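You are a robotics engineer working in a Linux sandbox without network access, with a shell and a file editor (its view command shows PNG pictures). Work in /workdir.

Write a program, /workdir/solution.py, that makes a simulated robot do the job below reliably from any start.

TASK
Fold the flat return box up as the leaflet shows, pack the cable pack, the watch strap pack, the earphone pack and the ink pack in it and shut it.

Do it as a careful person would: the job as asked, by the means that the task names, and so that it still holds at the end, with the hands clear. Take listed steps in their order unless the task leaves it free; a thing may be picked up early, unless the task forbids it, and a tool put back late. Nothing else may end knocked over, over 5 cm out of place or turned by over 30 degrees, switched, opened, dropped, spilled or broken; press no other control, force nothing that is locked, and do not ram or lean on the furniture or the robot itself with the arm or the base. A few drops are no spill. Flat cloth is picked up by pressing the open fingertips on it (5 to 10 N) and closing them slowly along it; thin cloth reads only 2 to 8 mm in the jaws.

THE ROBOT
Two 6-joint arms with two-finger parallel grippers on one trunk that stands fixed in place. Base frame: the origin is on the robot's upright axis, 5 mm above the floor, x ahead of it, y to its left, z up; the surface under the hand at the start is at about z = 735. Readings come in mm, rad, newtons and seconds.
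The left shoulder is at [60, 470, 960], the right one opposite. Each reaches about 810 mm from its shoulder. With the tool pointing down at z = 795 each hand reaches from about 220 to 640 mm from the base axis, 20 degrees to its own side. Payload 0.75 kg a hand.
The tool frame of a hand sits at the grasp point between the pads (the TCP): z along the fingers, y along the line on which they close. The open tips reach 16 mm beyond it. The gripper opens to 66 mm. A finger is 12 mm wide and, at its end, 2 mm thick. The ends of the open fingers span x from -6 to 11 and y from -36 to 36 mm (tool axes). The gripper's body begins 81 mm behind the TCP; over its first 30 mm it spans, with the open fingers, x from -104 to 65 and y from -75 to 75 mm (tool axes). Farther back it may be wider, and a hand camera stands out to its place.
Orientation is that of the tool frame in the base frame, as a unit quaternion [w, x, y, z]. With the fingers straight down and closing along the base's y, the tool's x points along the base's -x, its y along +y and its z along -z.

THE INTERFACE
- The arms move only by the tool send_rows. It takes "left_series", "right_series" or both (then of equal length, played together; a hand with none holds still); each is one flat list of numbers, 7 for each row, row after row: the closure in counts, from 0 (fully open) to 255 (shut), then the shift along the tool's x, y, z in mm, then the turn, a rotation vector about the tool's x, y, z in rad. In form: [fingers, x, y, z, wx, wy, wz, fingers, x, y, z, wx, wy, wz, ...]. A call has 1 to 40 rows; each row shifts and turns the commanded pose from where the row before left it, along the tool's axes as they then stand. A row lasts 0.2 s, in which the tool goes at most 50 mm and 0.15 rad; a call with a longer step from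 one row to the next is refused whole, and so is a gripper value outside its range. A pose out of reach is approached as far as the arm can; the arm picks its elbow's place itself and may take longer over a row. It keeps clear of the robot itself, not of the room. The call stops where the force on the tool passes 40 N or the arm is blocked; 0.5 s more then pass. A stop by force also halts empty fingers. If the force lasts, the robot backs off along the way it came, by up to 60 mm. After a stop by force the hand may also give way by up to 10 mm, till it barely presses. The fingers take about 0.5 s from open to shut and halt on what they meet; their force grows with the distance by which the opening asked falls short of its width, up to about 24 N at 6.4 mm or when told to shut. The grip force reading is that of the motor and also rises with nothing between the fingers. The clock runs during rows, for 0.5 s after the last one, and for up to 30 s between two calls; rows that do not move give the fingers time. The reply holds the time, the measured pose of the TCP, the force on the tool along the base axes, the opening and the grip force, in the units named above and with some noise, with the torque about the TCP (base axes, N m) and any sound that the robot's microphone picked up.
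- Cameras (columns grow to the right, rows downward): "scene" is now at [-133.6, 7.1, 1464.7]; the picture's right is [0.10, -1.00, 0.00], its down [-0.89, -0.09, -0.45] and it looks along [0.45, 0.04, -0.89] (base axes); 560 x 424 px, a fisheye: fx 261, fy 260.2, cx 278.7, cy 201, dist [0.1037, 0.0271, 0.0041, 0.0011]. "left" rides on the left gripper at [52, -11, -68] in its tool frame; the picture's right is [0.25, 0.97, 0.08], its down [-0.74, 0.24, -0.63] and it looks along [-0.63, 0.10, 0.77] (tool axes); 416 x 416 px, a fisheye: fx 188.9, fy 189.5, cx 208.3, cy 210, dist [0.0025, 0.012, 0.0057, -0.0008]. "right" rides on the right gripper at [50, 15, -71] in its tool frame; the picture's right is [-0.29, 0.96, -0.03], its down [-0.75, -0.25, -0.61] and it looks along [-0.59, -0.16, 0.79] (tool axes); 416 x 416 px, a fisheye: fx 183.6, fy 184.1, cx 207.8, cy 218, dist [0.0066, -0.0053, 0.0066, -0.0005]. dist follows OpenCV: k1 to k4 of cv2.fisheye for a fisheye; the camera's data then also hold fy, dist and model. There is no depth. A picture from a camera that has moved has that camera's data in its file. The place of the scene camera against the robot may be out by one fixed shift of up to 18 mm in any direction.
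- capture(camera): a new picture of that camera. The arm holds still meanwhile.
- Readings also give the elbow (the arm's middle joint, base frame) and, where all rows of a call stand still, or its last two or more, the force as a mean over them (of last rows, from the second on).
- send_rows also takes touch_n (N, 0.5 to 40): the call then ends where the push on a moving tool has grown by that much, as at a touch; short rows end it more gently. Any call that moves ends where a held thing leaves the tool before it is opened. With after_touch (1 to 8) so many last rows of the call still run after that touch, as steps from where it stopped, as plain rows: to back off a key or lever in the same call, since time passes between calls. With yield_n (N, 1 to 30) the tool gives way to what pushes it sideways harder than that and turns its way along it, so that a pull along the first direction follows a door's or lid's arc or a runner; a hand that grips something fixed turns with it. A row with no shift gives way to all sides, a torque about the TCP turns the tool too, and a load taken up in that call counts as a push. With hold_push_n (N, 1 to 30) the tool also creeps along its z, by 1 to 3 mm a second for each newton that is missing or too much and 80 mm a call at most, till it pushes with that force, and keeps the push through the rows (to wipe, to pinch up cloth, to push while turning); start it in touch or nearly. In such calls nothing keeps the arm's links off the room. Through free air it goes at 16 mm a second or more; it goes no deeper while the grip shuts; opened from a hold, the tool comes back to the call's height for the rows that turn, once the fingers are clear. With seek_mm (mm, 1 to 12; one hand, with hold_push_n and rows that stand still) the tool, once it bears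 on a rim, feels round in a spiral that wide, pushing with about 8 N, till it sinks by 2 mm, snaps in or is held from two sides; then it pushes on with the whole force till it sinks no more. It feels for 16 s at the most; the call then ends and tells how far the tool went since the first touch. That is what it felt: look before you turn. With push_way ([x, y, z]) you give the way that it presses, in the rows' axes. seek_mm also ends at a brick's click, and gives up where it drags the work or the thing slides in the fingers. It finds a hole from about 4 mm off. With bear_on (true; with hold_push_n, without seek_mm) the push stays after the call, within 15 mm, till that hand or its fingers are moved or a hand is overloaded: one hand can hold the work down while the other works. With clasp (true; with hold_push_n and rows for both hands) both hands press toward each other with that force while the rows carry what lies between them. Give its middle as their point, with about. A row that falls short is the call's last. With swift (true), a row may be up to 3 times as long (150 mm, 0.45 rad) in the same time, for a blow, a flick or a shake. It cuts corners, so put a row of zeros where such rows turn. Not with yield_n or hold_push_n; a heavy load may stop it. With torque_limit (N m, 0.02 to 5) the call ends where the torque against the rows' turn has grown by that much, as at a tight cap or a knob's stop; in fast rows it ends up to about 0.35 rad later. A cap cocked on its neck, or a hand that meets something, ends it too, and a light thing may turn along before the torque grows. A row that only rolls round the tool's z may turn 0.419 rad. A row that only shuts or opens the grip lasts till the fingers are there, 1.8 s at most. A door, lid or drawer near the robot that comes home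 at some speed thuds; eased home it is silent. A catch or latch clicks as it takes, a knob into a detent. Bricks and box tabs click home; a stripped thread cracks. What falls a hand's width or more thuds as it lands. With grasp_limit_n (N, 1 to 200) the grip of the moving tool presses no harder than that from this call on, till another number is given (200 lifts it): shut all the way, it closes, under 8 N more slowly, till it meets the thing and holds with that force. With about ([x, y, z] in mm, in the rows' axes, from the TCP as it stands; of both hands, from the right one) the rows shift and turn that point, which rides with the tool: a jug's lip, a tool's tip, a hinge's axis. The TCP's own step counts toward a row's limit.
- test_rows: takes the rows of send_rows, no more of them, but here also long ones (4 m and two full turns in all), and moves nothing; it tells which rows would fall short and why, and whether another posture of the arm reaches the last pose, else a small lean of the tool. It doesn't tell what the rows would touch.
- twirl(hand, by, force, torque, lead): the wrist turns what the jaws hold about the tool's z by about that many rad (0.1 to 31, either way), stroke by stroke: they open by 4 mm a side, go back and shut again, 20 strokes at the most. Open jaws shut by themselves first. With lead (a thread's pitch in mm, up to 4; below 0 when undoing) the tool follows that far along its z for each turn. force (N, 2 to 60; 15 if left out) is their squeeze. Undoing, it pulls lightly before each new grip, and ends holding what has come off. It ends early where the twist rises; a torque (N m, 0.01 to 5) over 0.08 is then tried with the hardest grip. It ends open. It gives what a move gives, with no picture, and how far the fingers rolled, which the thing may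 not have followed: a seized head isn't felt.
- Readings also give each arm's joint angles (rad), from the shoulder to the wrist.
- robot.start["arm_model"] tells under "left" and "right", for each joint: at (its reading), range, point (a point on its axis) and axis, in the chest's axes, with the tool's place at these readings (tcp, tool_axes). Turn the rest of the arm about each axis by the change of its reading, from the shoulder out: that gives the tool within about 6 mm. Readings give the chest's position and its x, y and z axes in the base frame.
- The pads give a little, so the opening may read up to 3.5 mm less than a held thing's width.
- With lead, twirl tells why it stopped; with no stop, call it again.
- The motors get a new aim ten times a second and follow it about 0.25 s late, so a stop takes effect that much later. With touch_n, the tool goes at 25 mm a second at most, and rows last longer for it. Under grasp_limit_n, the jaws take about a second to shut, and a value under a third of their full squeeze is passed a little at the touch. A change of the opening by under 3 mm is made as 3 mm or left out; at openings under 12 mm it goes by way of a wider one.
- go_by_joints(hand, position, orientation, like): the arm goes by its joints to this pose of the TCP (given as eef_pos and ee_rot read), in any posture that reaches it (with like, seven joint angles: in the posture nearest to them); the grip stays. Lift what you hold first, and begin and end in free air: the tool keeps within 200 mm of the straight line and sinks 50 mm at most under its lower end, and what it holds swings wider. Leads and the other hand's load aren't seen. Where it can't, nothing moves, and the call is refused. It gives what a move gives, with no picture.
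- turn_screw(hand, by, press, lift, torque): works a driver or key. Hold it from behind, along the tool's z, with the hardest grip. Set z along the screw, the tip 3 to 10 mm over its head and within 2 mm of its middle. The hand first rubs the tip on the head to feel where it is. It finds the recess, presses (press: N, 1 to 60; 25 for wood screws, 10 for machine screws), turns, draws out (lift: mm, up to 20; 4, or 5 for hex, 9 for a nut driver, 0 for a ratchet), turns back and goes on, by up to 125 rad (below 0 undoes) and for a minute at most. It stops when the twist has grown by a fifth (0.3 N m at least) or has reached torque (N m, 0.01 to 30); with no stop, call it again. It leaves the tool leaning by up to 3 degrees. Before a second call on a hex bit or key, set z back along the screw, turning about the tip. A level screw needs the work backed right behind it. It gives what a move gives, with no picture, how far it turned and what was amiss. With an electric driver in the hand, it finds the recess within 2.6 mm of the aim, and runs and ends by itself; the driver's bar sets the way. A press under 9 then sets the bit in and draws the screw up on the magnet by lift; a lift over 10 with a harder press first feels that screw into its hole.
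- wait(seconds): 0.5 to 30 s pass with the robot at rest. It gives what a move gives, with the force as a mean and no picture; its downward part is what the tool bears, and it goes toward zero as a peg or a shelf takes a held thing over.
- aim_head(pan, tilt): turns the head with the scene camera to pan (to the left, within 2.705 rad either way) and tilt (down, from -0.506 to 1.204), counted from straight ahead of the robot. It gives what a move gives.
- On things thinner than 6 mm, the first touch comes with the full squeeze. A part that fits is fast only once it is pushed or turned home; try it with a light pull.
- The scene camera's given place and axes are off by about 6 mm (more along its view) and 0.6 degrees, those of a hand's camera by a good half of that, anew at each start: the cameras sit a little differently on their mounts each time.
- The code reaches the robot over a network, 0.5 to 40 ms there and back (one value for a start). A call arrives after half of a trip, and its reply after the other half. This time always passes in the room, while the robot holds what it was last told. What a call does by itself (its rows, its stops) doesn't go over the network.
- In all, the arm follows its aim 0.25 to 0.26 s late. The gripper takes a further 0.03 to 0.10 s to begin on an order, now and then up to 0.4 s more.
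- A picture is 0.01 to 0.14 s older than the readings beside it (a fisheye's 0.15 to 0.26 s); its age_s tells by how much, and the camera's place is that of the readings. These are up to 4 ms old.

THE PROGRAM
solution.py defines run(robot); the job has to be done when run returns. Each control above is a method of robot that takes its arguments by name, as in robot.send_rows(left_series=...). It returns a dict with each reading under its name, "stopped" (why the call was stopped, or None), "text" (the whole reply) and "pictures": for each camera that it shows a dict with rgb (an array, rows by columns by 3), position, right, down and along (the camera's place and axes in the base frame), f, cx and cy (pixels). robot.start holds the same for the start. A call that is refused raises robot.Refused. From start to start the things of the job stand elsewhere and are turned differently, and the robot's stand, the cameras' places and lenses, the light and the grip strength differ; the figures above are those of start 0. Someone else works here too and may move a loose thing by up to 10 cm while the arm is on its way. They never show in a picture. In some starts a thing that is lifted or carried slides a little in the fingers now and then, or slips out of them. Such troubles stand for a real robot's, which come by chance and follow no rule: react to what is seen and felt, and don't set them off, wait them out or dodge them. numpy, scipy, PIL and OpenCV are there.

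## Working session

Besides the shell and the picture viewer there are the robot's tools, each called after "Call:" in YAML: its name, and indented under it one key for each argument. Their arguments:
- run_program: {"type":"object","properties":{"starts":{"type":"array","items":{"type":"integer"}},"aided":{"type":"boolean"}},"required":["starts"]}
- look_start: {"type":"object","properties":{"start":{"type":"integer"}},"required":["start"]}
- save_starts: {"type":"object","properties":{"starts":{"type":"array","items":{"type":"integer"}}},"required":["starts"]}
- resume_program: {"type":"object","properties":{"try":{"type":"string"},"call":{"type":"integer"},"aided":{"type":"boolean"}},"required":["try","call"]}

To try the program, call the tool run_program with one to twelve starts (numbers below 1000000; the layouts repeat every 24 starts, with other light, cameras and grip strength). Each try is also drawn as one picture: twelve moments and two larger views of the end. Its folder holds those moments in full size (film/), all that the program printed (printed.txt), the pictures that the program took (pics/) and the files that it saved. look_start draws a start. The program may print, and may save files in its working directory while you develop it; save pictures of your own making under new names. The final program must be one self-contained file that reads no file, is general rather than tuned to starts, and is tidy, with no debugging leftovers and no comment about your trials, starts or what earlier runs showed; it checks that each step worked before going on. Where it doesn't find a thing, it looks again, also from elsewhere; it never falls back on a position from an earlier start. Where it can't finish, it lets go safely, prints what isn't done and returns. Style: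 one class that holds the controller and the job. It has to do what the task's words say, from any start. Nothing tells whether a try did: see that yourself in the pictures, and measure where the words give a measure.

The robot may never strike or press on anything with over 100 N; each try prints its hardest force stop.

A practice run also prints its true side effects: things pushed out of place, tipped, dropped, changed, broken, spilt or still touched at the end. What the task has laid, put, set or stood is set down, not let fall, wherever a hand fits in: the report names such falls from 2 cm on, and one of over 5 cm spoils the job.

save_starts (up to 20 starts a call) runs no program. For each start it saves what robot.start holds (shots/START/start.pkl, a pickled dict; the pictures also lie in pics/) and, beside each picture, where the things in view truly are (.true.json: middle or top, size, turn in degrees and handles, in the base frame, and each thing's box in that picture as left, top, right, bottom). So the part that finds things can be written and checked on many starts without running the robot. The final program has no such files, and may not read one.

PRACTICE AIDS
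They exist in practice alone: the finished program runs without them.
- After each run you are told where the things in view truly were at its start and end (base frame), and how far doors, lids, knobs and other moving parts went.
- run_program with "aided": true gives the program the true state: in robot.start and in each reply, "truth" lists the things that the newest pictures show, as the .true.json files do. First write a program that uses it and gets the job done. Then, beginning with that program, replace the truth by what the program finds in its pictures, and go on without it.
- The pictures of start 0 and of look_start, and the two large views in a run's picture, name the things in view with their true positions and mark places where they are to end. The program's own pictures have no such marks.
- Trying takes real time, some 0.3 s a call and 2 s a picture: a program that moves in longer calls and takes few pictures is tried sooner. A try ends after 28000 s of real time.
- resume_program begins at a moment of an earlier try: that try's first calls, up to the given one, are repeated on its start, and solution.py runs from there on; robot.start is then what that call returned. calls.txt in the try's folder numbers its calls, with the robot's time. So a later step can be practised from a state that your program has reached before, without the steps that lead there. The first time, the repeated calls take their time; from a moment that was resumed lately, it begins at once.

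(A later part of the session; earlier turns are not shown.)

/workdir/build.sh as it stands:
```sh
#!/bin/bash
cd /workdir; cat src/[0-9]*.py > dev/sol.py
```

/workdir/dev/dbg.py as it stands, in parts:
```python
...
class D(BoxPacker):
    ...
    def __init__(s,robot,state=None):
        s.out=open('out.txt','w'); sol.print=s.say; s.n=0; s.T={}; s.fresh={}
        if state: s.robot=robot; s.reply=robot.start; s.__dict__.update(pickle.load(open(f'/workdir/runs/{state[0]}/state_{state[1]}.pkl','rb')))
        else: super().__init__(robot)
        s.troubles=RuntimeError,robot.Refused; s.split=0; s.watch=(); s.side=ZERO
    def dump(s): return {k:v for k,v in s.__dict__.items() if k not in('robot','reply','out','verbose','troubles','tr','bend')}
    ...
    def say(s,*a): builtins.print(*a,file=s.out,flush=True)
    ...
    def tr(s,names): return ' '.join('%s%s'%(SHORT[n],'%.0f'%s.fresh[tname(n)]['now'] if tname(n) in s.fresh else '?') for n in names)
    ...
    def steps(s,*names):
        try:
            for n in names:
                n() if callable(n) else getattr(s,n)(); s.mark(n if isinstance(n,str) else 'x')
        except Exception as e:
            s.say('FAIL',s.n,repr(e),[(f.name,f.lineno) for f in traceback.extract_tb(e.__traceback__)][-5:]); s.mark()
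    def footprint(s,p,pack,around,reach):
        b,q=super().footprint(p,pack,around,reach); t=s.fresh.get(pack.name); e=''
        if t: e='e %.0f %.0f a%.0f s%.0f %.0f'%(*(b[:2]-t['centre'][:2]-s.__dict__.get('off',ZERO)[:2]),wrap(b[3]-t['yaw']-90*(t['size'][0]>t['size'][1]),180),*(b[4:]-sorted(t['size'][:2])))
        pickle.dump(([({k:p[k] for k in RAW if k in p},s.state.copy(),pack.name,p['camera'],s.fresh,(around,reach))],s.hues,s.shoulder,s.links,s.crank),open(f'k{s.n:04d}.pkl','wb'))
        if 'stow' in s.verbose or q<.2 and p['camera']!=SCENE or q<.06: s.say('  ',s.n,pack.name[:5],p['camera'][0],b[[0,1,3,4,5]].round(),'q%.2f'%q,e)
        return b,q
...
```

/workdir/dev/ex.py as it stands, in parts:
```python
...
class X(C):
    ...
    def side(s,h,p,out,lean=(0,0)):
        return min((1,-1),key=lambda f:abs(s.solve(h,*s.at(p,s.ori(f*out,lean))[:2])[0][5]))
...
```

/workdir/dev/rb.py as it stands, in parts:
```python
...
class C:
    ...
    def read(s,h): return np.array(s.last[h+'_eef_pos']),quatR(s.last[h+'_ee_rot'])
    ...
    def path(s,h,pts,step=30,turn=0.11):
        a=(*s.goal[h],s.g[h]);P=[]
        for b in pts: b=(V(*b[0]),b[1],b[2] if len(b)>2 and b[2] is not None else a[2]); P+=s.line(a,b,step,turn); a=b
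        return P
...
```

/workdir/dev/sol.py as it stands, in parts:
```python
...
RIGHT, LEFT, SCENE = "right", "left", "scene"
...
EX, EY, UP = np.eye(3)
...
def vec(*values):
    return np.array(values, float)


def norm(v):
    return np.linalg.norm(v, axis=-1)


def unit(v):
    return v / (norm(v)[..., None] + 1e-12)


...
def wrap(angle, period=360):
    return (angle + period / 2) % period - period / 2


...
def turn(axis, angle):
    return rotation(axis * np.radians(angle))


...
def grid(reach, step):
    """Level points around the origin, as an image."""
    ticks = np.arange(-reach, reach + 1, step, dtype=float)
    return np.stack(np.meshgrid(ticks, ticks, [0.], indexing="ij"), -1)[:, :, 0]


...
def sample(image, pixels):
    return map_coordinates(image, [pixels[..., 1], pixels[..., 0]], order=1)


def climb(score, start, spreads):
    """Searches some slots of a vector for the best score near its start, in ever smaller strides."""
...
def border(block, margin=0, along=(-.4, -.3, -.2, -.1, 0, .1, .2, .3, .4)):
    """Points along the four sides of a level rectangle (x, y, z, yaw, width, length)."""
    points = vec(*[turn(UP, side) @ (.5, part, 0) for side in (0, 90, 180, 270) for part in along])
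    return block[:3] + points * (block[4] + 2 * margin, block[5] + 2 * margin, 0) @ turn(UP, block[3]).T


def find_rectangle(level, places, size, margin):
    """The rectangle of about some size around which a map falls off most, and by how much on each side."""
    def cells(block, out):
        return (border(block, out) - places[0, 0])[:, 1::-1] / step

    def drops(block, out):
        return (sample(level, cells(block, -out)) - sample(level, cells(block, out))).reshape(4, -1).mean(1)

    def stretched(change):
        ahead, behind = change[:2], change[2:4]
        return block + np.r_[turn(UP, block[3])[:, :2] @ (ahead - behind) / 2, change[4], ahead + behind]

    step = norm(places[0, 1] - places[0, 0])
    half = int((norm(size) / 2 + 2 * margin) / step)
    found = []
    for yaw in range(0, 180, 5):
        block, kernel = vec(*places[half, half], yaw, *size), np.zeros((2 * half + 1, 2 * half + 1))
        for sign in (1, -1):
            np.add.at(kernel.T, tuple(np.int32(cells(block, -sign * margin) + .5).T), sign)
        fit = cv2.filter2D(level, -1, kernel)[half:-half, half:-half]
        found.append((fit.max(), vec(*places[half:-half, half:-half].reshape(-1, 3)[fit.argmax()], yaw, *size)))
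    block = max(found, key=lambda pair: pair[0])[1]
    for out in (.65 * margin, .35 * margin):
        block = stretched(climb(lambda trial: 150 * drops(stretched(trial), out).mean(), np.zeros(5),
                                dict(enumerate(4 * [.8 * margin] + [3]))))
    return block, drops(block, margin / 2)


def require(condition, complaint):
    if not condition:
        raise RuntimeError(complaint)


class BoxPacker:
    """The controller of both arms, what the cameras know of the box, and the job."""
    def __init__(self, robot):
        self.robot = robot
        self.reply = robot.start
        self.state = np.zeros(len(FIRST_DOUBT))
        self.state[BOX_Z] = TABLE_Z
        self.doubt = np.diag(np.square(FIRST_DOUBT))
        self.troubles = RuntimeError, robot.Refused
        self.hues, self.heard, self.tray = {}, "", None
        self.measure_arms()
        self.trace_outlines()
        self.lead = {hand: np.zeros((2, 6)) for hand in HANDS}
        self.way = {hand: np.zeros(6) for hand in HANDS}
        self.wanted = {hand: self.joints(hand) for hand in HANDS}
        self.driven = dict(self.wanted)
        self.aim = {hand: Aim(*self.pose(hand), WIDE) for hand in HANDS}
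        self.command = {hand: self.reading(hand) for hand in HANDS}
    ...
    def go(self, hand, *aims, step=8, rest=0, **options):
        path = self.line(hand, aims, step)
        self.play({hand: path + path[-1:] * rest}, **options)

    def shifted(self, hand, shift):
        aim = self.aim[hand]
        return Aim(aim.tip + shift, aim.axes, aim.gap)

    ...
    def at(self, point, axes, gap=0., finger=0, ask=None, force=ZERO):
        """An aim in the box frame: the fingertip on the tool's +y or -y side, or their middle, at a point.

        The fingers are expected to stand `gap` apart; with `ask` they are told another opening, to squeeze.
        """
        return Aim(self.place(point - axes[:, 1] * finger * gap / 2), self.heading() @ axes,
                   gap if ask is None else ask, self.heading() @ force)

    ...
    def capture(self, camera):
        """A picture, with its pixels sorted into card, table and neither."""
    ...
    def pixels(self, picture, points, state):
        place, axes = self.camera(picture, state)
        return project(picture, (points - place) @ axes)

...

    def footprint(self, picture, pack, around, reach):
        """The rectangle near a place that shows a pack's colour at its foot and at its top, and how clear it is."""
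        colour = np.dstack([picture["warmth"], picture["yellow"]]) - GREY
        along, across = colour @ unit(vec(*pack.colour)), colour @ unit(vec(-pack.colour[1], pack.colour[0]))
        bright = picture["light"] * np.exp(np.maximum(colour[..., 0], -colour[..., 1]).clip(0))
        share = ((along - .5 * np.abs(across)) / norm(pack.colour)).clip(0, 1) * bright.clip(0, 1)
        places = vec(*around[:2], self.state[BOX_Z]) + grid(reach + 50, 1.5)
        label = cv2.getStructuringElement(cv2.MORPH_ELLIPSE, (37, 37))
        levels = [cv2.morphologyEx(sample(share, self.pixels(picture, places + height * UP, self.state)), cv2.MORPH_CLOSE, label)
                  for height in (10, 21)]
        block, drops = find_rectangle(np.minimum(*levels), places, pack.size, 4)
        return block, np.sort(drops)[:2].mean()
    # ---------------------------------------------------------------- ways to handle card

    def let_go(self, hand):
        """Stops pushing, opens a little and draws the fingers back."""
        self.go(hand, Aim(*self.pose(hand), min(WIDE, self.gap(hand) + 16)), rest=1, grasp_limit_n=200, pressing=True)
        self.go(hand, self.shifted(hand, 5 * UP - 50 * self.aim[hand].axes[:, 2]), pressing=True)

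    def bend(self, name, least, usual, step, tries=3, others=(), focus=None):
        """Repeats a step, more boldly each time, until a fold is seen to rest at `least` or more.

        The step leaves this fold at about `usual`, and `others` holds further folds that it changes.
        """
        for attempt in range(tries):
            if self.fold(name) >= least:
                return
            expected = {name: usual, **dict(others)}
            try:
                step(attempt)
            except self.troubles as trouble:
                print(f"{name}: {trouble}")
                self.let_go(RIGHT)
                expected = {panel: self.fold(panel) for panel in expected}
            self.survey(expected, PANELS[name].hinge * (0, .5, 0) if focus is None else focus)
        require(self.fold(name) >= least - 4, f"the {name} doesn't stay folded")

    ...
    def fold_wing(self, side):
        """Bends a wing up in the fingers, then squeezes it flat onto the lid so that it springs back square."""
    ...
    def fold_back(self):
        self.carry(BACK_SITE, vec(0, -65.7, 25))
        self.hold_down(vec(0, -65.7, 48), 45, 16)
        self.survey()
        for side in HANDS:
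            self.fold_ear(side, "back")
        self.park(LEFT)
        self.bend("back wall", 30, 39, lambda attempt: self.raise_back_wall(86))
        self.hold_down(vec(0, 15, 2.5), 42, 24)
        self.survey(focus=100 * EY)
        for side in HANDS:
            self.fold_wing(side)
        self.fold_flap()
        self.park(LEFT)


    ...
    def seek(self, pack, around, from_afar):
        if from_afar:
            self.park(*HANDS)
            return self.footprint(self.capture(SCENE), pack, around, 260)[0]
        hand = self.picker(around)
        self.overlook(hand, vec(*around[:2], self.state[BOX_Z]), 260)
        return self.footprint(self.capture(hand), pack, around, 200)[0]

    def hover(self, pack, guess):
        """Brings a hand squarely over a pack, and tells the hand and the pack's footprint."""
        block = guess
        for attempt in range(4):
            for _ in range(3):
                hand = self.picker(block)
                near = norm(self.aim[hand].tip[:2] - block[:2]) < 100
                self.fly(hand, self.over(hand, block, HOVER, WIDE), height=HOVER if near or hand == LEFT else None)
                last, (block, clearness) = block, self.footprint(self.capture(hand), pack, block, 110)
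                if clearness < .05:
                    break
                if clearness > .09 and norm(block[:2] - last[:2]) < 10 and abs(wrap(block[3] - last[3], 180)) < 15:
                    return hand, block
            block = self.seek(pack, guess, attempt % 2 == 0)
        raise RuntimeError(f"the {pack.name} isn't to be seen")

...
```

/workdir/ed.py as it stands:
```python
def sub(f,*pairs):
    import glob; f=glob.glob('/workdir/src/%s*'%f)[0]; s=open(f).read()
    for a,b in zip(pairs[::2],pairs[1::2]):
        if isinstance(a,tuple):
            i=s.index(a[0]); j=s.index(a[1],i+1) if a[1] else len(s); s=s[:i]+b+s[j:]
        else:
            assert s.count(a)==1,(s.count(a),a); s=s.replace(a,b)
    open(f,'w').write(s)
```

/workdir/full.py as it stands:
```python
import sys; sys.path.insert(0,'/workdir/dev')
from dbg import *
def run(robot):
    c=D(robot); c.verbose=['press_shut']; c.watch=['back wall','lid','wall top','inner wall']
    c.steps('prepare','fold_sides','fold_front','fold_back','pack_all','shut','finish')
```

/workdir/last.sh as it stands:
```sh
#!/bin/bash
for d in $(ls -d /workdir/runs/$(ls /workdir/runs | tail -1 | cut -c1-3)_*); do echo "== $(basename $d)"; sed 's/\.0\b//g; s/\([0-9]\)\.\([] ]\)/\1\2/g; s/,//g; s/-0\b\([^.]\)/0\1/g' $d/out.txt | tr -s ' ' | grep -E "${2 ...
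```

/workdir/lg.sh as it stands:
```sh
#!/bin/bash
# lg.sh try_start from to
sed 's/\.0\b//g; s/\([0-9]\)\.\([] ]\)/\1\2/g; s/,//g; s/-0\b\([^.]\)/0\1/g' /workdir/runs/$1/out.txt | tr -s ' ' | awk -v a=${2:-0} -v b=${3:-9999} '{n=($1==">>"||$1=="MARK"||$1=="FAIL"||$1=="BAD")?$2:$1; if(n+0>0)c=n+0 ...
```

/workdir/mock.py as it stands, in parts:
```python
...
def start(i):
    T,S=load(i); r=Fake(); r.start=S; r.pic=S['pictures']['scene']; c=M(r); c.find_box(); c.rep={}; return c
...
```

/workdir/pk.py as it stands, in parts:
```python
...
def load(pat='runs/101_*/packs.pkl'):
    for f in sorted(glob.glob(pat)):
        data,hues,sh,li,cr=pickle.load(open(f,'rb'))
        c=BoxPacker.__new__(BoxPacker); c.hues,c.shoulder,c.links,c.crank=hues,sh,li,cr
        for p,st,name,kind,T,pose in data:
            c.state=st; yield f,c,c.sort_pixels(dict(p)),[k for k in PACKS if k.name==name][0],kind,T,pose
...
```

View /tmp/a.jpg

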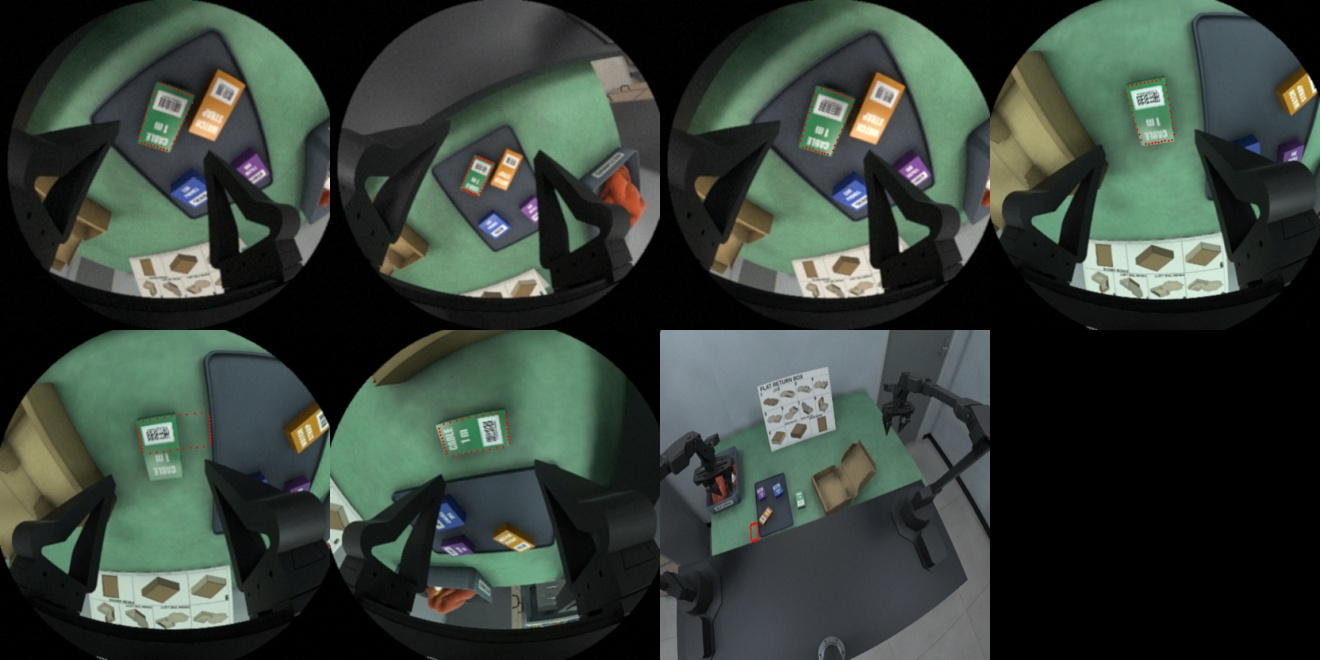

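```bash
cd /workdir && cat pk.py; ls runs/*/k0*.pkl | cut -d/ -f2 | uniq -c | tr -s ' ' | tr '\n' ';'; cat > solution.py <<'E'
import sys; sys.path.insert(0,'/workdir/dev')
from dbg import *
class E(D):
    def call(s,control,**k):
        r=super().call(control,**k)
        if control=='send_rows': s.say(s.n,'L',r['left_contact_force'],'R',r['right_contact_force'],s.tr(['left wing','lid','back wall']))
        return r
def run(robot):
    c=E(robot,('110_start27',342)); c.say(robot.start['left_contact_force'])
    c.steps(lambda:c.fold_wing(LEFT))
E
```

```text
import sys,glob,pickle; sys.path.insert(0,'dev')
from dbg import *
def load(pat='runs/101_*/packs.pkl'):
    for f in sorted(glob.glob(pat)):
        data,hues,sh,li,cr=pickle.load(open(f,'rb'))
        c=BoxPacker.__new__(BoxPacker); c.hues,c.shoulder,c.links,c.crank=hues,sh,li,cr
        for p,st,name,kind,T,pose in data:
            c.state=st; yield f,c,c.sort_pixels(dict(p)),[k for k in PACKS if k.name==name][0],kind,T,pose
if __name__=='__main__':
    ims=[]
    for f,c,p,pack,kind,T,pose in load():
        if kind in sys.argv[1:]: ims.append(p['rgb'][:,:,::-1])
    n=4 if len(ims)<=16 else 8
    im=np.vstack([np.hstack(ims[i:i+n]) for i in range(0,len(ims),n)]); cv2.imwrite('/tmp/a.jpg',cv2.resize(im,None,fx=1400/im.shape[1],fy=1400/im.shape[1],interpolation=cv2.INTER_AREA))
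 16 102_start20; 18 103_start25; 13 103_start28; 17 103_start31; 1 108_start28; 18 110_start25; 18 110_start26; 1 110_start27; 17 110_start28;
```

Call:
resume_program:
  try: "110_start27"
  call: 342
  aided: true

```text
start 27: the program ran to its end; ended at 788 s after 10 calls; force stops 0; side effects: flat box front is still touched; flat box roll is still touched; flat box inner is still touched; picture: runs/111_start27/film.png
truly, at the start (base frame, mm): flat return box middle [336.0, -150.0, 745.0], turned 178.0 degrees; cable pack middle [326.0, 67.0, 756.0], turned 176.0 degrees; flat return box inside top [336.0, -151.0, 746.0], turned 178.0 degrees; watch strap pack middle [352.0, 150.0, 756.0], turned -91.0 degrees; earphone pack middle [420.0, 80.0, 758.0], turned -179.0 degrees; ink pack middle [449.0, 161.0, 757.0], turned -91.0 degrees; goods tray middle [391.0, 103.0, 749.0], turned 88.0 degrees; flat return box front wall middle [339.0, -58.0, 745.0], turned to -0.0 degrees (shut 90.0, open 0.0); flat return box right front ear middle [230.0, -52.0, 745.0], turned to -0.0 degrees (shut 90.0, open 0.0); flat return box inner wall middle [340.0, -7.0, 745.0], turned to 0.0 degrees (shut 90.0, open 0.0); flat return box wall top middle [340.0, -32.0, 745.0], turned to -0.0 degrees (shut 90.0, open 0.0); flat return box right side middle [227.0, -147.0, 745.0], turned to 0.0 degrees (shut 90.0, open 0.0); flat return box left front ear middle [448.0, -59.0, 745.0], turned to -0.0 degrees (shut 90.0, open 0.0); flat return box right back ear middle [225.0, -238.0, 745.0], turned to 0.0 degrees (shut 90.0, open 0.0); flat return box back wall middle [334.0, -241.0, 745.0], turned to -0.0 degrees (shut 90.0, open 0.0); flat return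 box left side middle [445.0, -153.0, 745.0], turned to 0.0 degrees (shut 90.0, open 0.0)
truly, at the end (base frame, mm): flat return box middle [328.0, -160.0, 745.0], turned -169.0 degrees; cable pack middle [292.0, 96.0, 756.0], turned 176.0 degrees; flat return box inside top [329.0, -161.0, 746.0], turned -169.0 degrees; watch strap pack middle [317.0, 180.0, 756.0], turned -91.0 degrees; earphone pack middle [386.0, 110.0, 758.0], turned -178.0 degrees; ink pack middle [415.0, 190.0, 757.0], turned -91.0 degrees; flat return box inner wall middle [316.0, -99.0, 769.0], turned to 99.7 degrees (shut 90.0, open 0.0); flat return box front wall middle [315.0, -92.0, 767.0], turned to 89.5 degrees (shut 90.0, open 0.0); flat return box wall top middle [315.0, -95.0, 790.0], turned to 79.2 degrees (shut 90.0, open 0.0); flat return box left side middle [414.0, -142.0, 768.0], turned to 88.9 degrees (shut 90.0, open 0.0); flat return box back wall middle [345.0, -244.0, 760.0], turned to 40.2 degrees (shut 90.0, open 0.0); flat return box left back ear middle [402.0, -212.0, 768.0], turned to 88.6 degrees (shut 90.0, open 0.0); flat return box left front ear middle [373.0, -83.0, 768.0], turned to 89.6 degrees (shut 90.0, open 0.0); flat return box right side middle [243.0, -177.0, 768.0], turned to 89.7 degrees (shut 90.0, open 0.0); flat return box right back ear middle [282.0, -237.0, 767.0], turned to 88.3 degrees (shut 90.0, open 0.0); flat return box right front ear middle [258.0, -106.0, 767.0], turned to 89.6 degrees (shut 90.0, open 0.0)
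truly, parts that move: flat return box front wall turns from 90 (shut) to 0 (open) degrees: -0 at the start, -0.2 to 90.6 on the way, 89.5 at the end; flat return box right front ear turns from 90 (shut) to 0 (open) degrees: -0 at the start, -26.6 to 153.6 on the way, 89.6 at the end; flat return box inner wall turns from 90 (shut) to 0 (open) degrees: 0 at the start, -0.1 to 126.1 on the way, 99.7 at the end; flat return box wall top turns from 90 (shut) to 0 (open) degrees: -0 at the start, -2.2 to 85.7 on the way, 79.2 at the end; flat return box right side turns from 90 (shut) to 0 (open) degrees: 0 at the start, 0 to 147.4 on the way, 89.7 at the end; flat return box left front ear turns from 90 (shut) to 0 (open) degrees: -0 at the start, -13.8 to 159.4 on the way, 89.6 at the end; flat return box right back ear turns from 90 (shut) to 0 (open) degrees: 0 at the start, -27.1 to 152.8 on the way, 88.3 at the end; flat return box back wall turns from 90 (shut) to 0 (open) degrees: -0 at the start, -1 to 81.3 on the way, 40.2 at the end
```

```bash
cd /workdir && ./last.sh 60 | head -24
```

```text
== 111_start27
[-0.8 -1.1 34]
343 L [-1.3 0.1 32.3] R [0.8 -0.7 1.6] lw? lid? bw40
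344 L [-1.5 -0.6 34.3] R [-3.1 1.7 1] lw? lid? bw40
345 L [0.4 -0.5 33.6] R [1.3 -0.3 -2.6] lw? lid? bw40
346 L [-1.3 -0.1 33.8] R [0.7 0.3 1.8] lw66 lid? bw43
 >> 347 send stopped in row 20 (right hand): LEFT
347 L [-3.5 5 0.9] R [-0.8 -0.5 0.6] lw172 lid0 bw42
348 L [1.8 -3.9 26.9] R [1.1 0.2 0.5] lw172 lid-1 bw42
349 L [0.4 -3 27.5] R [-3.2 -0.1 1] lw96 lid? bw42
350 L [1.2 -3 26.1] R [0 0.6 -1.6] lw? lid? bw40
351 L [0.8 -2.7 27.5] R [3.6 2.8 -1.3] lw? lid? bw40
352 787s [ 323 -164 -168] e 0 -1 0 151/2 wt=84(79) iw=95(100) lw=96
MARK 352 x 787
```

```bash
cd /workdir && for r in 102_start20 103_start25 103_start28 103_start31 110_start25 110_start26; do echo $r; ./lg.sh $r | grep ' q0'; done; cat > t14.py <<'E'
from pk import *
ims=[]
for f,c,p,pack,kind,T,(around,reach) in load('runs/1[01][023]_*/k0*.pkl'):
    t=T.get(pack.name)
    if kind!='scene' and t and pack.name.startswith('cable'):
        b=vec(*t['centre'][:2],c.state[BOX_Z]); px=c.pixels(p,b+19*UP+grid(70,1.)@turn(UP,t['yaw']).T,c.state).astype(np.float32)
        im=cv2.remap(p['rgb'][:,:,::-1].copy(),px[...,0],px[...,1],1); q=c.footprint(p,pack,around,reach)[1]
        cv2.putText(im,'%s %.2f'%(f[14:16]+f[19:22],q),(2,12),0,.4,(0,0,255)); ims.append(im)
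n=9; ims+=[ims[0]*0]*(-len(ims)%n); cv2.imwrite('/tmp/a.jpg',np.vstack([np.hstack(ims[i:i+n]) for i in range(0,len(ims),n)]))
E
python t14.py
```

```text
102_start20
 361 cable s [347 248 89 41 69] q0.24 e 2 4 a-1 s2 -2
 368 cable l [341 249 90 39 69] q0.76 e -4 4 a0 s0 -2
 384 cable r [292 -16 -2 38 69] q0.35 e -3 2 a-2 s-1 -2
 399 cable r [ 368 -188 103 38 69] q0.39 e -2 2 a1 s-1 -2
 401 watch s [412 253 4 33 70] q0.21 e 1 4 a0 s3 5
 407 watch l [406 256 4 29 62] q0.90 e -5 7 a0 s-1 -3
 421 watch r [290 -19 0 29 63] q0.55 e -3 2 a0 s-1 -2
 435 watch r [ 303 -209 102 30 65] q0.36 e -1 3 a0 s0 -0
 437 earph s [317 142 65 45 51] q0.20 e 2 3 a0 s5 4
 444 earph l [312 143 65 40 48] q0.77 e -3 5 a0 s0 1
 460 earph r [290 -13 180 40 46] q0.40 e -2 2 a0 s0 -1
 474 earph r [ 300 -154 102 40 45] q0.59 e -1 2 a0 s0 -2
 476 ink p s [388 96 21 40 52] q0.21 e 0 3 a-1 s5 4
 483 ink p l [385 98 22 36 50] q0.85 e -3 5 a0 s1 2
 498 ink p r [291 -15 0 35 47] q0.62 e -2 2 a0 s0 -1
 511 ink p r [ 350 -141 102 36 46] q0.55 e -1 2 a0 s1 -2
103_start25
103_start28
 333 cable s [305 98 38 38 68] q0.05 e -3 2 a2 s0 -1
 371 cable r [ 365 -184 103 37 65] q0.17 e -3 0 a0 s-1 -4
 407 watch r [ 294 -204 105 32 68] q0.16 e -1 0 a2 s0 -2
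103_start31
110_start25
110_start26
```

View /tmp/a.jpg

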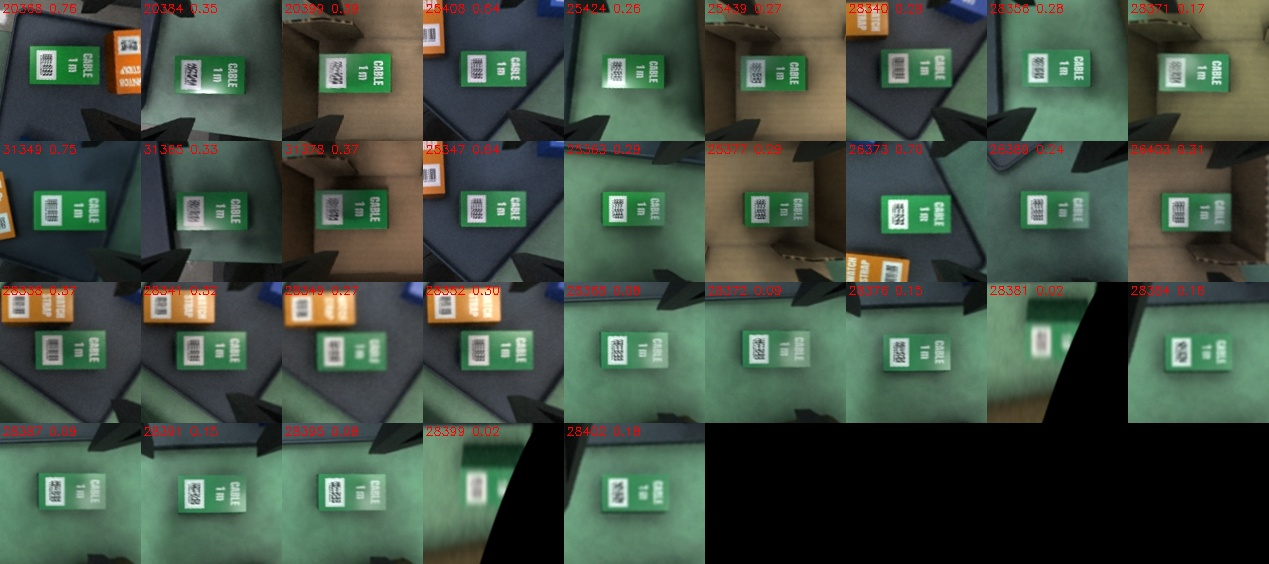

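```bash
cd /workdir && python - <<'E'
from ed import sub
sub(0,("def find_rectangle(","def require("),'''def find_rectangle(level, places, size, margin, guess=None):
    """The rectangle of about some size around which a map falls off most, and by how much on each side.

    One near the guess is preferred to one that is only a little better.
    """
    def cells(block, out):
        return (border(block, out) - places[0, 0])[:, 1::-1] / step

    def drops(block, out=margin / 2):
        return (sample(level, cells(block, -out)) - sample(level, cells(block, out))).reshape(4, -1).mean(1)

    def stretched(block, change):
        ahead, behind = change[:2], change[2:4]
        return block + np.r_[turn(UP, block[3])[:, :2] @ (ahead - behind) / 2, change[4], ahead + behind]

    def fitted(block):
        for out in (.65 * margin, .35 * margin):
            block = stretched(block, climb(lambda trial: 150 * drops(stretched(block, trial), out).mean(), np.zeros(5),
                                           dict(enumerate(4 * [.8 * margin] + [3]))))
        return block

    step = norm(places[0, 1] - places[0, 0])
    half = int((norm(size) / 2 + 2 * margin) / step)
    found = []
    for yaw in range(0, 180, 5):
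        shape, kernel = vec(*places[half, half], yaw, *size), np.zeros((2 * half + 1, 2 * half + 1))
        for sign in (1, -1):
            np.add.at(kernel.T, tuple(np.int32(cells(shape, -sign * margin) + .5).T), sign)
        fit = cv2.filter2D(level, -1, kernel)[half:-half, half:-half]
        found.append((fit.max(), vec(*places[half:-half, half:-half].reshape(-1, 3)[fit.argmax()], yaw, *size)))
    best = fitted(max(found, key=lambda pair: pair[0])[1])
    known = best if guess is None else fitted(guess)
    best = known if drops(known).mean() > .7 * drops(best).mean() else best
    return best, drops(best)


''')
sub(2,"def footprint(self, picture, pack, around, reach):","def footprint(self, picture, pack, around, reach, guess=None):",
"places, pack.size, 4)","places, pack.size, 4, guess)")
sub(4,"pack, block, 110)","pack, block, 110, block)",
"""                if clearness < .05:
                    break
                if clearness > .09 and norm(""","""                if clearness < .04:
                    break
                if norm(""")
sub(3,'''        self.go(hand, self.shifted(hand, 5 * UP - 50 * self.aim[hand].axes[:, 2]), pressing=True)
''','''        self.go(hand, self.shifted(hand, 5 * UP - 50 * self.aim[hand].axes[:, 2]), pressing=True)
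        if self.aim[LEFT].force.any():
            self.go(LEFT, self.aim[LEFT]._replace(force=.9 * self.aim[LEFT].force), pressing=True)
''','"""Stops pushing, opens a little and draws the fingers back."""','"""Stops pushing, opens a little and draws the fingers back; a stop also ends the left hand\'s push, so that is renewed."""',
"vec(0, 15, 2.5), 42, 24)","vec(0, 15, 2.5), 42, 22)")
E
sed -i 's/def footprint(s,p,pack,around,reach):/def footprint(s,p,pack,around,reach,*g):/; s/super().footprint(p,pack,around,reach)/super().footprint(p,pack,around,reach,*g)/' dev/dbg.py
./build.sh; cat > t15.py <<'E'
from pk import *
rng=np.random.default_rng(0); bad=n=0
for f,c,p,pack,kind,T,(around,reach) in load('runs/1[01][023]_*/k0*.pkl'):
    t=T.get(pack.name)
    if kind!='scene' and t and reach==110:
        def err(b): return np.r_[b[:2]-t['centre'][:2],wrap(b[3]-t['yaw']-90*(t['size'][0]>t['size'][1]),180),b[4:]-sorted(t['size'][:2])].round()
        b,q=c.footprint(p,pack,around,reach,around)
        if q<.2: print(f[5:-4],pack.name[:5],err(b),'q%.2f'%q,'guess',err(around))
        for k in range(3):
            g=b+np.r_[unit(rng.normal(size=2))*rng.uniform(4,25),0,rng.normal()*4,0,0]; b2,q2=c.footprint(p,pack,g,reach,g); n+=1
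            if norm(b2[:2]-b[:2])>2.5 or abs(wrap(b2[3]-b[3],180))>4: bad+=1; print('   ',f[5:-4],(g-b)[[0,1,3]].round(),((b2-b)[:3]@turn(UP,b[3]))[:2].round(),(b2-b)[3:].round(),'%.2f %.2f'%(q,q2))
print(bad,n)
E
time python t15.py
```

```text
    102_start20/k0368 [-14.   9.   4.] [1. 7.] [  0.   0. -14.] 0.75 0.31
    102_start20/k0368 [-10. -18.   0.] [-7.  1.] [  1. -14.   0.] 0.75 0.37
    102_start20/k0399 [-4. 14.  1.] [-11.   1.] [  1. -22.   0.] 0.38 0.22
    102_start20/k0421 [ 5.  8. -3.] [ 7. -1.] [  0. -14.  -0.] 0.56 0.51
    102_start20/k0444 [12. -8.  2.] [ 0. -7.] [  0.   0. -14.] 0.77 0.39
    102_start20/k0444 [ 0. 15. -3.] [ 7. -0.] [ -1. -13.   0.] 0.77 0.38
    102_start20/k0460 [ -6. -18.   3.] [ -0. -10.] [  1.   0. -20.] 0.40 0.16
    102_start20/k0474 [ 5. 22. -2.] [-12.  -0.] [ -1. -25.   0.] 0.58 0.44
    102_start20/k0483 [-13.  11.   2.] [0. 6.] [  1.  -1. -11.] 0.88 0.41
    102_start20/k0483 [ 15. -16.   3.] [-0. -9.] [  1.   0. -18.] 0.88 0.46
    102_start20/k0511 [-12.   3.   5.] [ 0. -7.] [  0.   0. -13.] 0.56 0.39
    102_start20/k0511 [-0. 12.  5.] [-11.   0.] [  0. -22.   0.] 0.56 0.41
    103_start25/k0452 [-18.  -2.  -4.] [-0.  5.] [ 0.  1. 10.] 0.32 0.20
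    103_start25/k0452 [-5. 14. -2.] [10.  0.] [ -0. -18.   0.] 0.32 0.19
    103_start25/k0482 [  2. -19.   6.] [8. 0.] [  1. -16.   0.] 0.66 0.33
    103_start25/k0482 [ 1. 14.  2.] [-6.  0.] [  0. -11.   1.] 0.66 0.32
    103_start25/k0497 [-5. 17. -8.] [-8. -0.] [ -1. -17.   0.] 0.67 0.33
    103_start25/k0541 [-4. 12. -2.] [-7.  0.] [ -0. -15.   0.] 0.81 0.44
    103_start25/k0554 [-18.  -5.  -3.] [-10.  -0.] [  0. -19.   0.] 0.87 0.43
    103_start25/k0554 [12.  5. -5.] [ 6. -0.] [ -2. -12.   0.] 0.87 0.41
    103_start25/k0584 [-9. -9.  3.] [ 0. -7.] [ -0.   1. -15.] 0.41 0.29
103_start28/k0371 cable [ 3.  3. -0. -0. -4.] q0.16 guess [ 3.  2.  0. -4. -4.]
    103_start28/k0371 [-8.  2. -0.] [-0. -5.] [ -0.  -1. -10.] 0.16 0.19
    103_start28/k0395 [-19.  -2.   2.] [-7. -0.] [  2. -14.   1.] 0.63 0.29
103_start28/k0407 watch [ 4.  2.  1. -0. -3.] q0.16 guess [ 5.  4.  1. -1. -3.]
    103_start28/k0415 [-19. -11.   3.] [-8.  0.] [  1. -15.   0.] 0.35 0.33
    103_start28/k0415 [ 4. 21. -6.] [12.  0.] [89. 14. 10.] 0.35 0.34
    103_start28/k0419 [-18.   3.  -2.] [-0. 12.] [ -0.   0. -23.] 0.41 0.33
    103_start28/k0419 [-17. -11.   1.] [-0. 12.] [ -0.   0. -23.] 0.41 0.33
    103_start31/k0365 [-2. 14.  5.] [0. 7.] [ 0.  0. 14.] 0.32 0.08
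    103_start31/k0378 [ 6. 15.  5.] [-7.  0.] [  1. -13.   1.] 0.36 0.14
    103_start31/k0414 [-15.   2.   7.] [-0. -8.] [  0.   0. -17.] 0.58 0.34
    103_start31/k0463 [14.  2.  6.] [7. 0.] [  1. -14.  -1.] 0.73 0.32
    103_start31/k0463 [13. -3.  1.] [ 6. -0.] [ -0. -13.   0.] 0.73 0.32
    103_start31/k0479 [18.  4. -5.] [ 6. -0.] [  0. -13.   0.] 0.56 0.48
    103_start31/k0491 [-12.   2.  -6.] [-0. -7.] [ -0.   0. -14.] 0.49 0.30
    110_start25/k0347 [-11.  -5.   6.] [-8.  0.] [  0. -14.   1.] 0.63 0.31
    110_start25/k0347 [15. -7. -0.] [-0. -6.] [ -0.  -1. -11.] 0.63 0.25
    110_start25/k0377 [-5.  3. -2.] [ 0. -5.] [ -1.   1. -10.] 0.30 0.27
    110_start25/k0377 [  0. -13.  -0.] [0. 3.] [179.   0.   6.] 0.30 0.27
    110_start25/k0386 [2. 6. 3.] [-0. -6.] [  1.   0. -12.] 0.35 0.32
    110_start25/k0401 [-13.  -7.   6.] [ 0. 11.] [  0.   0. -22.] 0.49 0.45
    110_start25/k0441 [-1. 10. -2.] [ 6. -0.] [ -1. -12.   0.] 0.71 0.36
    110_start25/k0460 [  4. -13.   6.] [-0. -6.] [  0.   0. -13.] 0.87 0.45
    110_start25/k0460 [19.  7.  1.] [7. 0.] [ -0. -15.  -1.] 0.87 0.40
    110_start25/k0475 [12. -8.  1.] [-0. -5.] [ -0.  -1. -12.] 0.64 0.19
    110_start25/k0479 [-6. 22. -5.] [12.  1.] [  0. -23.   0.] 0.96 0.48
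    110_start25/k0479 [16.  6. -1.] [ 0. -8.] [  0.   0. -16.] 0.96 0.48
    110_start25/k0494 [ 6. 19. -3.] [-9. -0.] [ -1. -18.   0.] 0.46 0.26
    110_start25/k0494 [-4. 11. -1.] [-7. -0.] [ -1. -14.   0.] 0.46 0.26
    110_start25/k0494 [ 13. -10.  -8.] [0. 6.] [ -2.   1. -11.] 0.46 0.22
    110_start26/k0373 [13. 10. -1.] [7. 0.] [ -0. -14.   1.] 0.71 0.32
    110_start26/k0389 [-10.  -4.  -4.] [-0.  9.] [  0.   0. -17.] 0.24 0.34
    110_start26/k0403 [-6.  4. -8.] [ 0. -5.] [ -1.   0. -10.] 0.30 0.30
    110_start26/k0428 [-8.  6.  1.] [-0.  7.] [ -0.   0. -14.] 0.47 0.38
    110_start26/k0428 [-16.   7.  -5.] [-0. 14.] [ -0.  -1. -27.] 0.47 0.56
    110_start26/k0443 [-5. -7.  6.] [-0. -5.] [  0.  -2. -10.] 0.26 0.22
    110_start26/k0443 [ -5. -11.  -2.] [-0. -6.] [ -0.  -1. -12.] 0.26 0.23
    110_start26/k0452 [-11.   3.  -4.] [-6. -0.] [-91.   2.   9.] 0.31 0.67
    110_start26/k0452 [ -6. -12.   0.] [-5. -0.] [-91.   2.   9.] 0.31 0.67
    110_start26/k0454 [-18.  11.   1.] [-0. 12.] [ -0.   0. -22.] 0.66 0.43
    110_start26/k0485 [-17.   0.   2.] [ -0. -11.] [  0.   0. -22.] 0.50 0.53
    110_start26/k0494 [-20.  11.   0.] [7. 0.] [ -1. -15.   0.] 0.88 0.42
    110_start26/k0509 [-19.   3.   7.] [-0. 10.] [  0.   1. -19.] 0.43 0.51
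    110_start26/k0523 [ -7. -15.   0.] [  5. -10.] [ -0. -10. -19.] 0.42 0.10
    110_start28/k0341 [-9. -7. -3.] [-6.  0.] [ -0. -12.   0.] 0.32 0.19
    110_start28/k0352 [10. -4. -0.] [-0. -6.] [ -1.   0. -11.] 0.30 0.15
110_start28/k0368 cable [ 2.  2.  0. -2. -2.] q0.07 guess [ 4.  3.  0. -0. -0.]
    110_start28/k0368 [-4. 15. -6.] [-0.  3.] [-2. -0. -5.] 0.07 0.09
    110_start28/k0368 [-6.  4. -1.] [0. 5.] [ -0.  -1. -10.] 0.07 0.09
110_start28/k0372 cable [-1.  3.  0. -2. -8.] q0.07 guess [ 0.  3.  2. -2. -5.]
    110_start28/k0372 [-10. -20.   1.] [15. 15.] [-89.  -4.   6.] 0.07 0.08
    110_start28/k0372 [-6.  1. -1.] [0. 4.] [ 0.  0. -9.] 0.07 0.09
    110_start28/k0372 [-9. -8. -6.] [-0.  7.] [ -2.   1. -14.] 0.07 0.09
110_start28/k0376 cable [-0.  1.  0. -4. -4.] q0.15 guess [-15.  19. -89.  -4.  -2.]
110_start28/k0381 cable [ 17. 268. -74.  -6.  -3.] q0.02 guess [-70. 245.   0.  -2.  -2.]
    110_start28/k0381 [-23.  -4.   3.] [-1. -1.] [-5.  0. -2.] 0.02 0.02
110_start28/k0387 cable [ 0.  3.  1. -2. -9.] q0.07 guess [ 0.  0.  0. -2. -4.]
    110_start28/k0387 [-20.  -6.   2.] [-0. 20.] [ 2.  0. -8.] 0.07 0.03
    110_start28/k0387 [-20.  -3.  -1.] [-0. 19.] [ 0. -1. -7.] 0.07 0.02
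    110_start28/k0387 [-20.   4.  -1.] [-0. 18.] [-0. -2. -6.] 0.07 0.02
110_start28/k0391 cable [-15.  14.  89.  -2.  -6.] q0.05 guess [-14.  18. -89.  -5.  -4.]
    110_start28/k0391 [-11.  -4.  -2.] [ 15. -14.] [91. -1.  2.] 0.05 0.15
    110_start28/k0391 [-14.  16.   9.] [ 15. -14.] [91. -2.  2.] 0.05 0.15
110_start28/k0395 cable [-1.  2.  0. -2. -6.] q0.07 guess [-0. -0.  0. -3. -4.]
    110_start28/k0395 [ 10. -19.  -0.] [15. 13.] [87. -2.  4.] 0.07 0.08
    110_start28/k0395 [ 6. -5. -7.] [-1. -2.] [-4.  0.  5.] 0.07 0.07
110_start28/k0399 cable [ 16. 265. -73.  -5.  -1.] q0.02 guess [-70. 244.   0.  -3.  -2.]
    110_start28/k0399 [-6. -2.  8.] [-2.  2.] [5. 5. 0.] 0.02 0.01
    110_start28/k0399 [-6. 15. -1.] [-1. 15.] [1. 1. 1.] 0.02 0.01
80 252
real	2m28.389s
user	2m27.983s
sys	0m0.536s
```

```bash
cd /workdir && python - <<'E'
from ed import sub
sub(0,("def find_rectangle(","def require("),'''def find_rectangle(level, places, size, margin):
    """The rectangle of about some size around which a map falls off most, and by how much on each side."""
    def cells(block, out):
        return (border(block, out) - places[0, 0])[:, 1::-1] / step

    def drops(block, out):
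        return (sample(level, cells(block, -out)) - sample(level, cells(block, out))).reshape(4, -1).mean(1)

    def stretched(change):
        ahead, behind = change[:2], change[2:4]
        return block + np.r_[turn(UP, block[3])[:, :2] @ (ahead - behind) / 2, change[4], ahead + behind]

    step = norm(places[0, 1] - places[0, 0])
    half = int((norm(size) / 2 + 2 * margin) / step)
    found = []
    for yaw in range(0, 180, 5):
        block, kernel = vec(*places[half, half], yaw, *size), np.zeros((2 * half + 1, 2 * half + 1))
        for sign in (1, -1):
            np.add.at(kernel.T, tuple(np.int32(cells(block, -sign * margin) + .5).T), sign)
        fit = cv2.filter2D(level, -1, kernel)[half:-half, half:-half]
        found.append((fit.max(), vec(*places[half:-half, half:-half].reshape(-1, 3)[fit.argmax()], yaw, *size)))
    block = max(found, key=lambda pair: pair[0])[1]
    for out in (.65 * margin, .35 * margin):
        block = stretched(climb(lambda trial: 150 * drops(stretched(trial), out).mean(), np.zeros(5),
                                dict(enumerate(4 * [.8 * margin] + [3]))))
    return block, drops(block, margin / 2)


''','self.hues, self.heard, self.tray = {}, "", None','self.hues, self.faces, self.heard, self.tray = {}, {}, "", None')
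sub(2,"def footprint(self, picture, pack, around, reach, guess=None):","def footprint(self, picture, pack, around, reach):",
"places, pack.size, 4, guess)","places, pack.size, 4)",
"""        return block, np.sort(drops)[:2].mean()
""",'''        return block, np.sort(drops)[:2].mean()

    def recognise(self, picture, pack, around, reach):
        """Like `footprint`, but where glare washes the colour out, by the print seen on the pack before."""
        def marks(places):
            pixels = self.pixels(picture, places + 18 * UP, self.state)
            top = np.dstack([sample(layer, pixels) for layer in layers])
            return cv2.GaussianBlur(top, (0, 0), 1) - cv2.GaussianBlur(top, (0, 0), 4)

        layers = .8 * np.log(picture["light"], dtype=np.float32), picture["warmth"], picture["yellow"]
        block, clearness = self.footprint(picture, pack, around, reach)
        best, face, size = self.faces.get(pack, (.2, None, None))
        if clearness > best:
            x, y = np.int32(32.5 - block[4:] / 3)
            self.faces[pack] = clearness, marks(block[:3] + grid(45, 1.5) @ turn(UP, block[3]).T)[x:-x, y:-y], block[4:]
        if clearness > .15 or face is None:
            return block, clearness
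        found = []
        for yaw in range(0, 360, 5):
            places = vec(*around[:2], block[2]) + grid(reach + 40, 1.5) @ turn(UP, yaw).T
            _, fit, _, (y, x) = cv2.minMaxLoc(cv2.matchTemplate(marks(places), face, cv2.TM_CCOEFF_NORMED))
            found.append((fit, vec(*places[x + len(face) // 2, y + face.shape[1] // 2], yaw, *size)))
        fit, match = max(found, key=lambda pair: pair[0])
        return (match, .15) if fit > .6 else (block, clearness)
''')
sub(4,"self.footprint(self.capture(hand), pack, block, 110, block)","self.recognise(self.capture(hand), pack, block, 110)",
"self.footprint(self.capture(hand), pack, around, 200)","self.recognise(self.capture(hand), pack, around, 200)",
"""                if clearness < .04:
                    break
                if norm(""","""                if clearness < .05:
                    break
                if clearness > .09 and norm(""")
E
./build.sh; sed 's/if clearness > .15 or face is None:/if face is None or self.__dict__.pop("first",0):/; s/return (match, .15) if fit > .6 else (block, clearness)/return match,(fit,max([f for f,b in found if norm(b[:2]-match[:2])>8]))/' dev/sol.py > /tmp/sol2.py; cat > t15.py <<'E'
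from pk import *
sys.path.insert(0,'/tmp'); import sol2
faces={}; last=None; out=[]
for f,c,p,pack,kind,T,(around,reach) in load('runs/1[01][023]_*/k0*.pkl'):
    if f[:16]!=last: faces={}; last=f[:16]
    t=T.get(pack.name); c.faces=faces
    if kind!='scene' and t:
        def err(b): return np.int32(np.r_[b[:2]-t['centre'][:2],wrap(b[3]-t['yaw']-90*(t['size'][0]>t['size'][1]),180)].round())
        t0=time.time(); m,q=sol2.BoxPacker.recognise(c,p,pack,around,reach); t0=time.time()-t0
        if isinstance(q,tuple):
            b,q0=c.footprint(p,pack,around,reach); out.append((*q,norm(m[:2]-b[:2])))
            if q0<.2 or q[0]<.7 or norm(m[:2]-b[:2])>3: print(f[5:-4],pack.name[:5],err(b),'q%.2f'%q0,err(m),'%.2f %.2f'%q,'%.1fs'%t0)
print(len(out)); print(np.percentile(out,[0,10,50,90,100],axis=0).T.round(2).tolist())
E
time python t15.py | tail -32
```

```text
102_start20/k0399 cable [-4  3  1] q0.39 [-1  4  3] 0.87 0.61 1.3s
102_start20/k0460 earph [-4  2  0] q0.40 [-4  4  0] 0.68 0.56 1.2s
103_start25/k0439 cable [2 4 0] q0.27 [5 3 1] 0.86 0.57 1.2s
103_start28/k0371 cable [3 3 0] q0.17 [-172  -19  -53] 1.00 0.79 1.1s
103_start28/k0407 watch [4 3 2] q0.16 [4 2 2] 0.89 0.62 1.1s
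103_start31/k0491 ink p [ 4 -1  0] q0.49 [8 0 0] 0.87 0.56 1.2s
110_start25/k0401 watch [-1  2  0] q0.50 [-2  2  0] 0.69 0.69 1.2s
110_start25/k0494 ink p [1 2 0] q0.47 [8 2 4] 0.54 0.42 1.2s
110_start28/k0368 cable [0 3 2] q0.08 [1 2 0] 0.81 0.65 1.1s
110_start28/k0372 cable [-15  19 -89] q0.09 [2 3 0] 0.80 0.65 1.1s
110_start28/k0376 cable [0 1 0] q0.15 [0 1 0] 0.85 0.66 1.1s
110_start28/k0381 cable [ 17 268 -74] q0.02 [-164  280    0] 0.42 0.41 1.1s
110_start28/k0384 cable [0 0 0] q0.16 [1 0 0] 0.86 0.65 3.1s
110_start28/k0387 cable [-14  18 -89] q0.09 [2 2 0] 0.79 0.66 1.1s
110_start28/k0391 cable [0 0 0] q0.15 [1 0 0] 0.88 0.67 1.1s
110_start28/k0395 cable [-15  16  88] q0.08 [0 1 0] 0.80 0.67 1.1s
110_start28/k0399 cable [ 16 265 -73] q0.02 [-164  278    0] 0.38 0.34 1.1s
110_start28/k0402 cable [1 1 0] q0.18 [1 2 0] 0.88 0.63 3.2s
63
[[0.38, 0.73, 0.87, 0.95, 1.0], [0.34, 0.52, 0.61, 0.69, 0.79], [0.16, 0.55, 1.38, 5.98, 180.36]]
real	1m49.132s
user	1m48.389s
sys	0m0.884s
```

```bash
cd /workdir && python - <<'E'
from ed import sub
sub(2,"""            return cv2.GaussianBlur(top, (0, 0), 1) - cv2.GaussianBlur(top, (0, 0), 4)
""","""            top = cv2.GaussianBlur(top, (0, 0), 1) - cv2.GaussianBlur(top, (0, 0), 4)
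            top[::2] += .01  # a blank area would match anything
            return top
""","if fit > .6 else","if fit > .7 else")
E
./build.sh; python - <<'E'
s=open('/workdir/dev/dbg.py').read()
s=s.replace("s.troubles=RuntimeError,robot.Refused;","s.troubles=RuntimeError,robot.Refused; s.__dict__.setdefault('faces',{});")
open('/workdir/dev/dbg.py','w').write(s)
E
./lg.sh 110_start25 495 | cut -c1-150; cp full.py solution.py
```

```text
496 1035s [ 322 -169 -170] e -2 0 0 186/0
524 1094s [ 320 -166 -171] e 0 0 0 167/0 bw=87(87) lid=87(93) flap=90(87)
 525 send r [ -2.2 -57.4 58.5] e [-2 7 -1] g 65.9 0 F [ 0 -1 1] bw87 lid93 wt81 iw98
 528 send r [ -0.4 -64.5 47.8] e [0 0 0] g 65.9 0 F [-3 -2 26] bw87 lid93 wt90 iw91
 529 send r [ -1.9 -65 59.8] e [-2 -1 0] g 65.9 0 F [ 0 -1 -2] bw87 lid93 wt88 iw91
MARK 529 shut 1108
543 1131s [ 319 -166 -171] e 87/0 lid=91(93)
MARK 544 finish 1133
```

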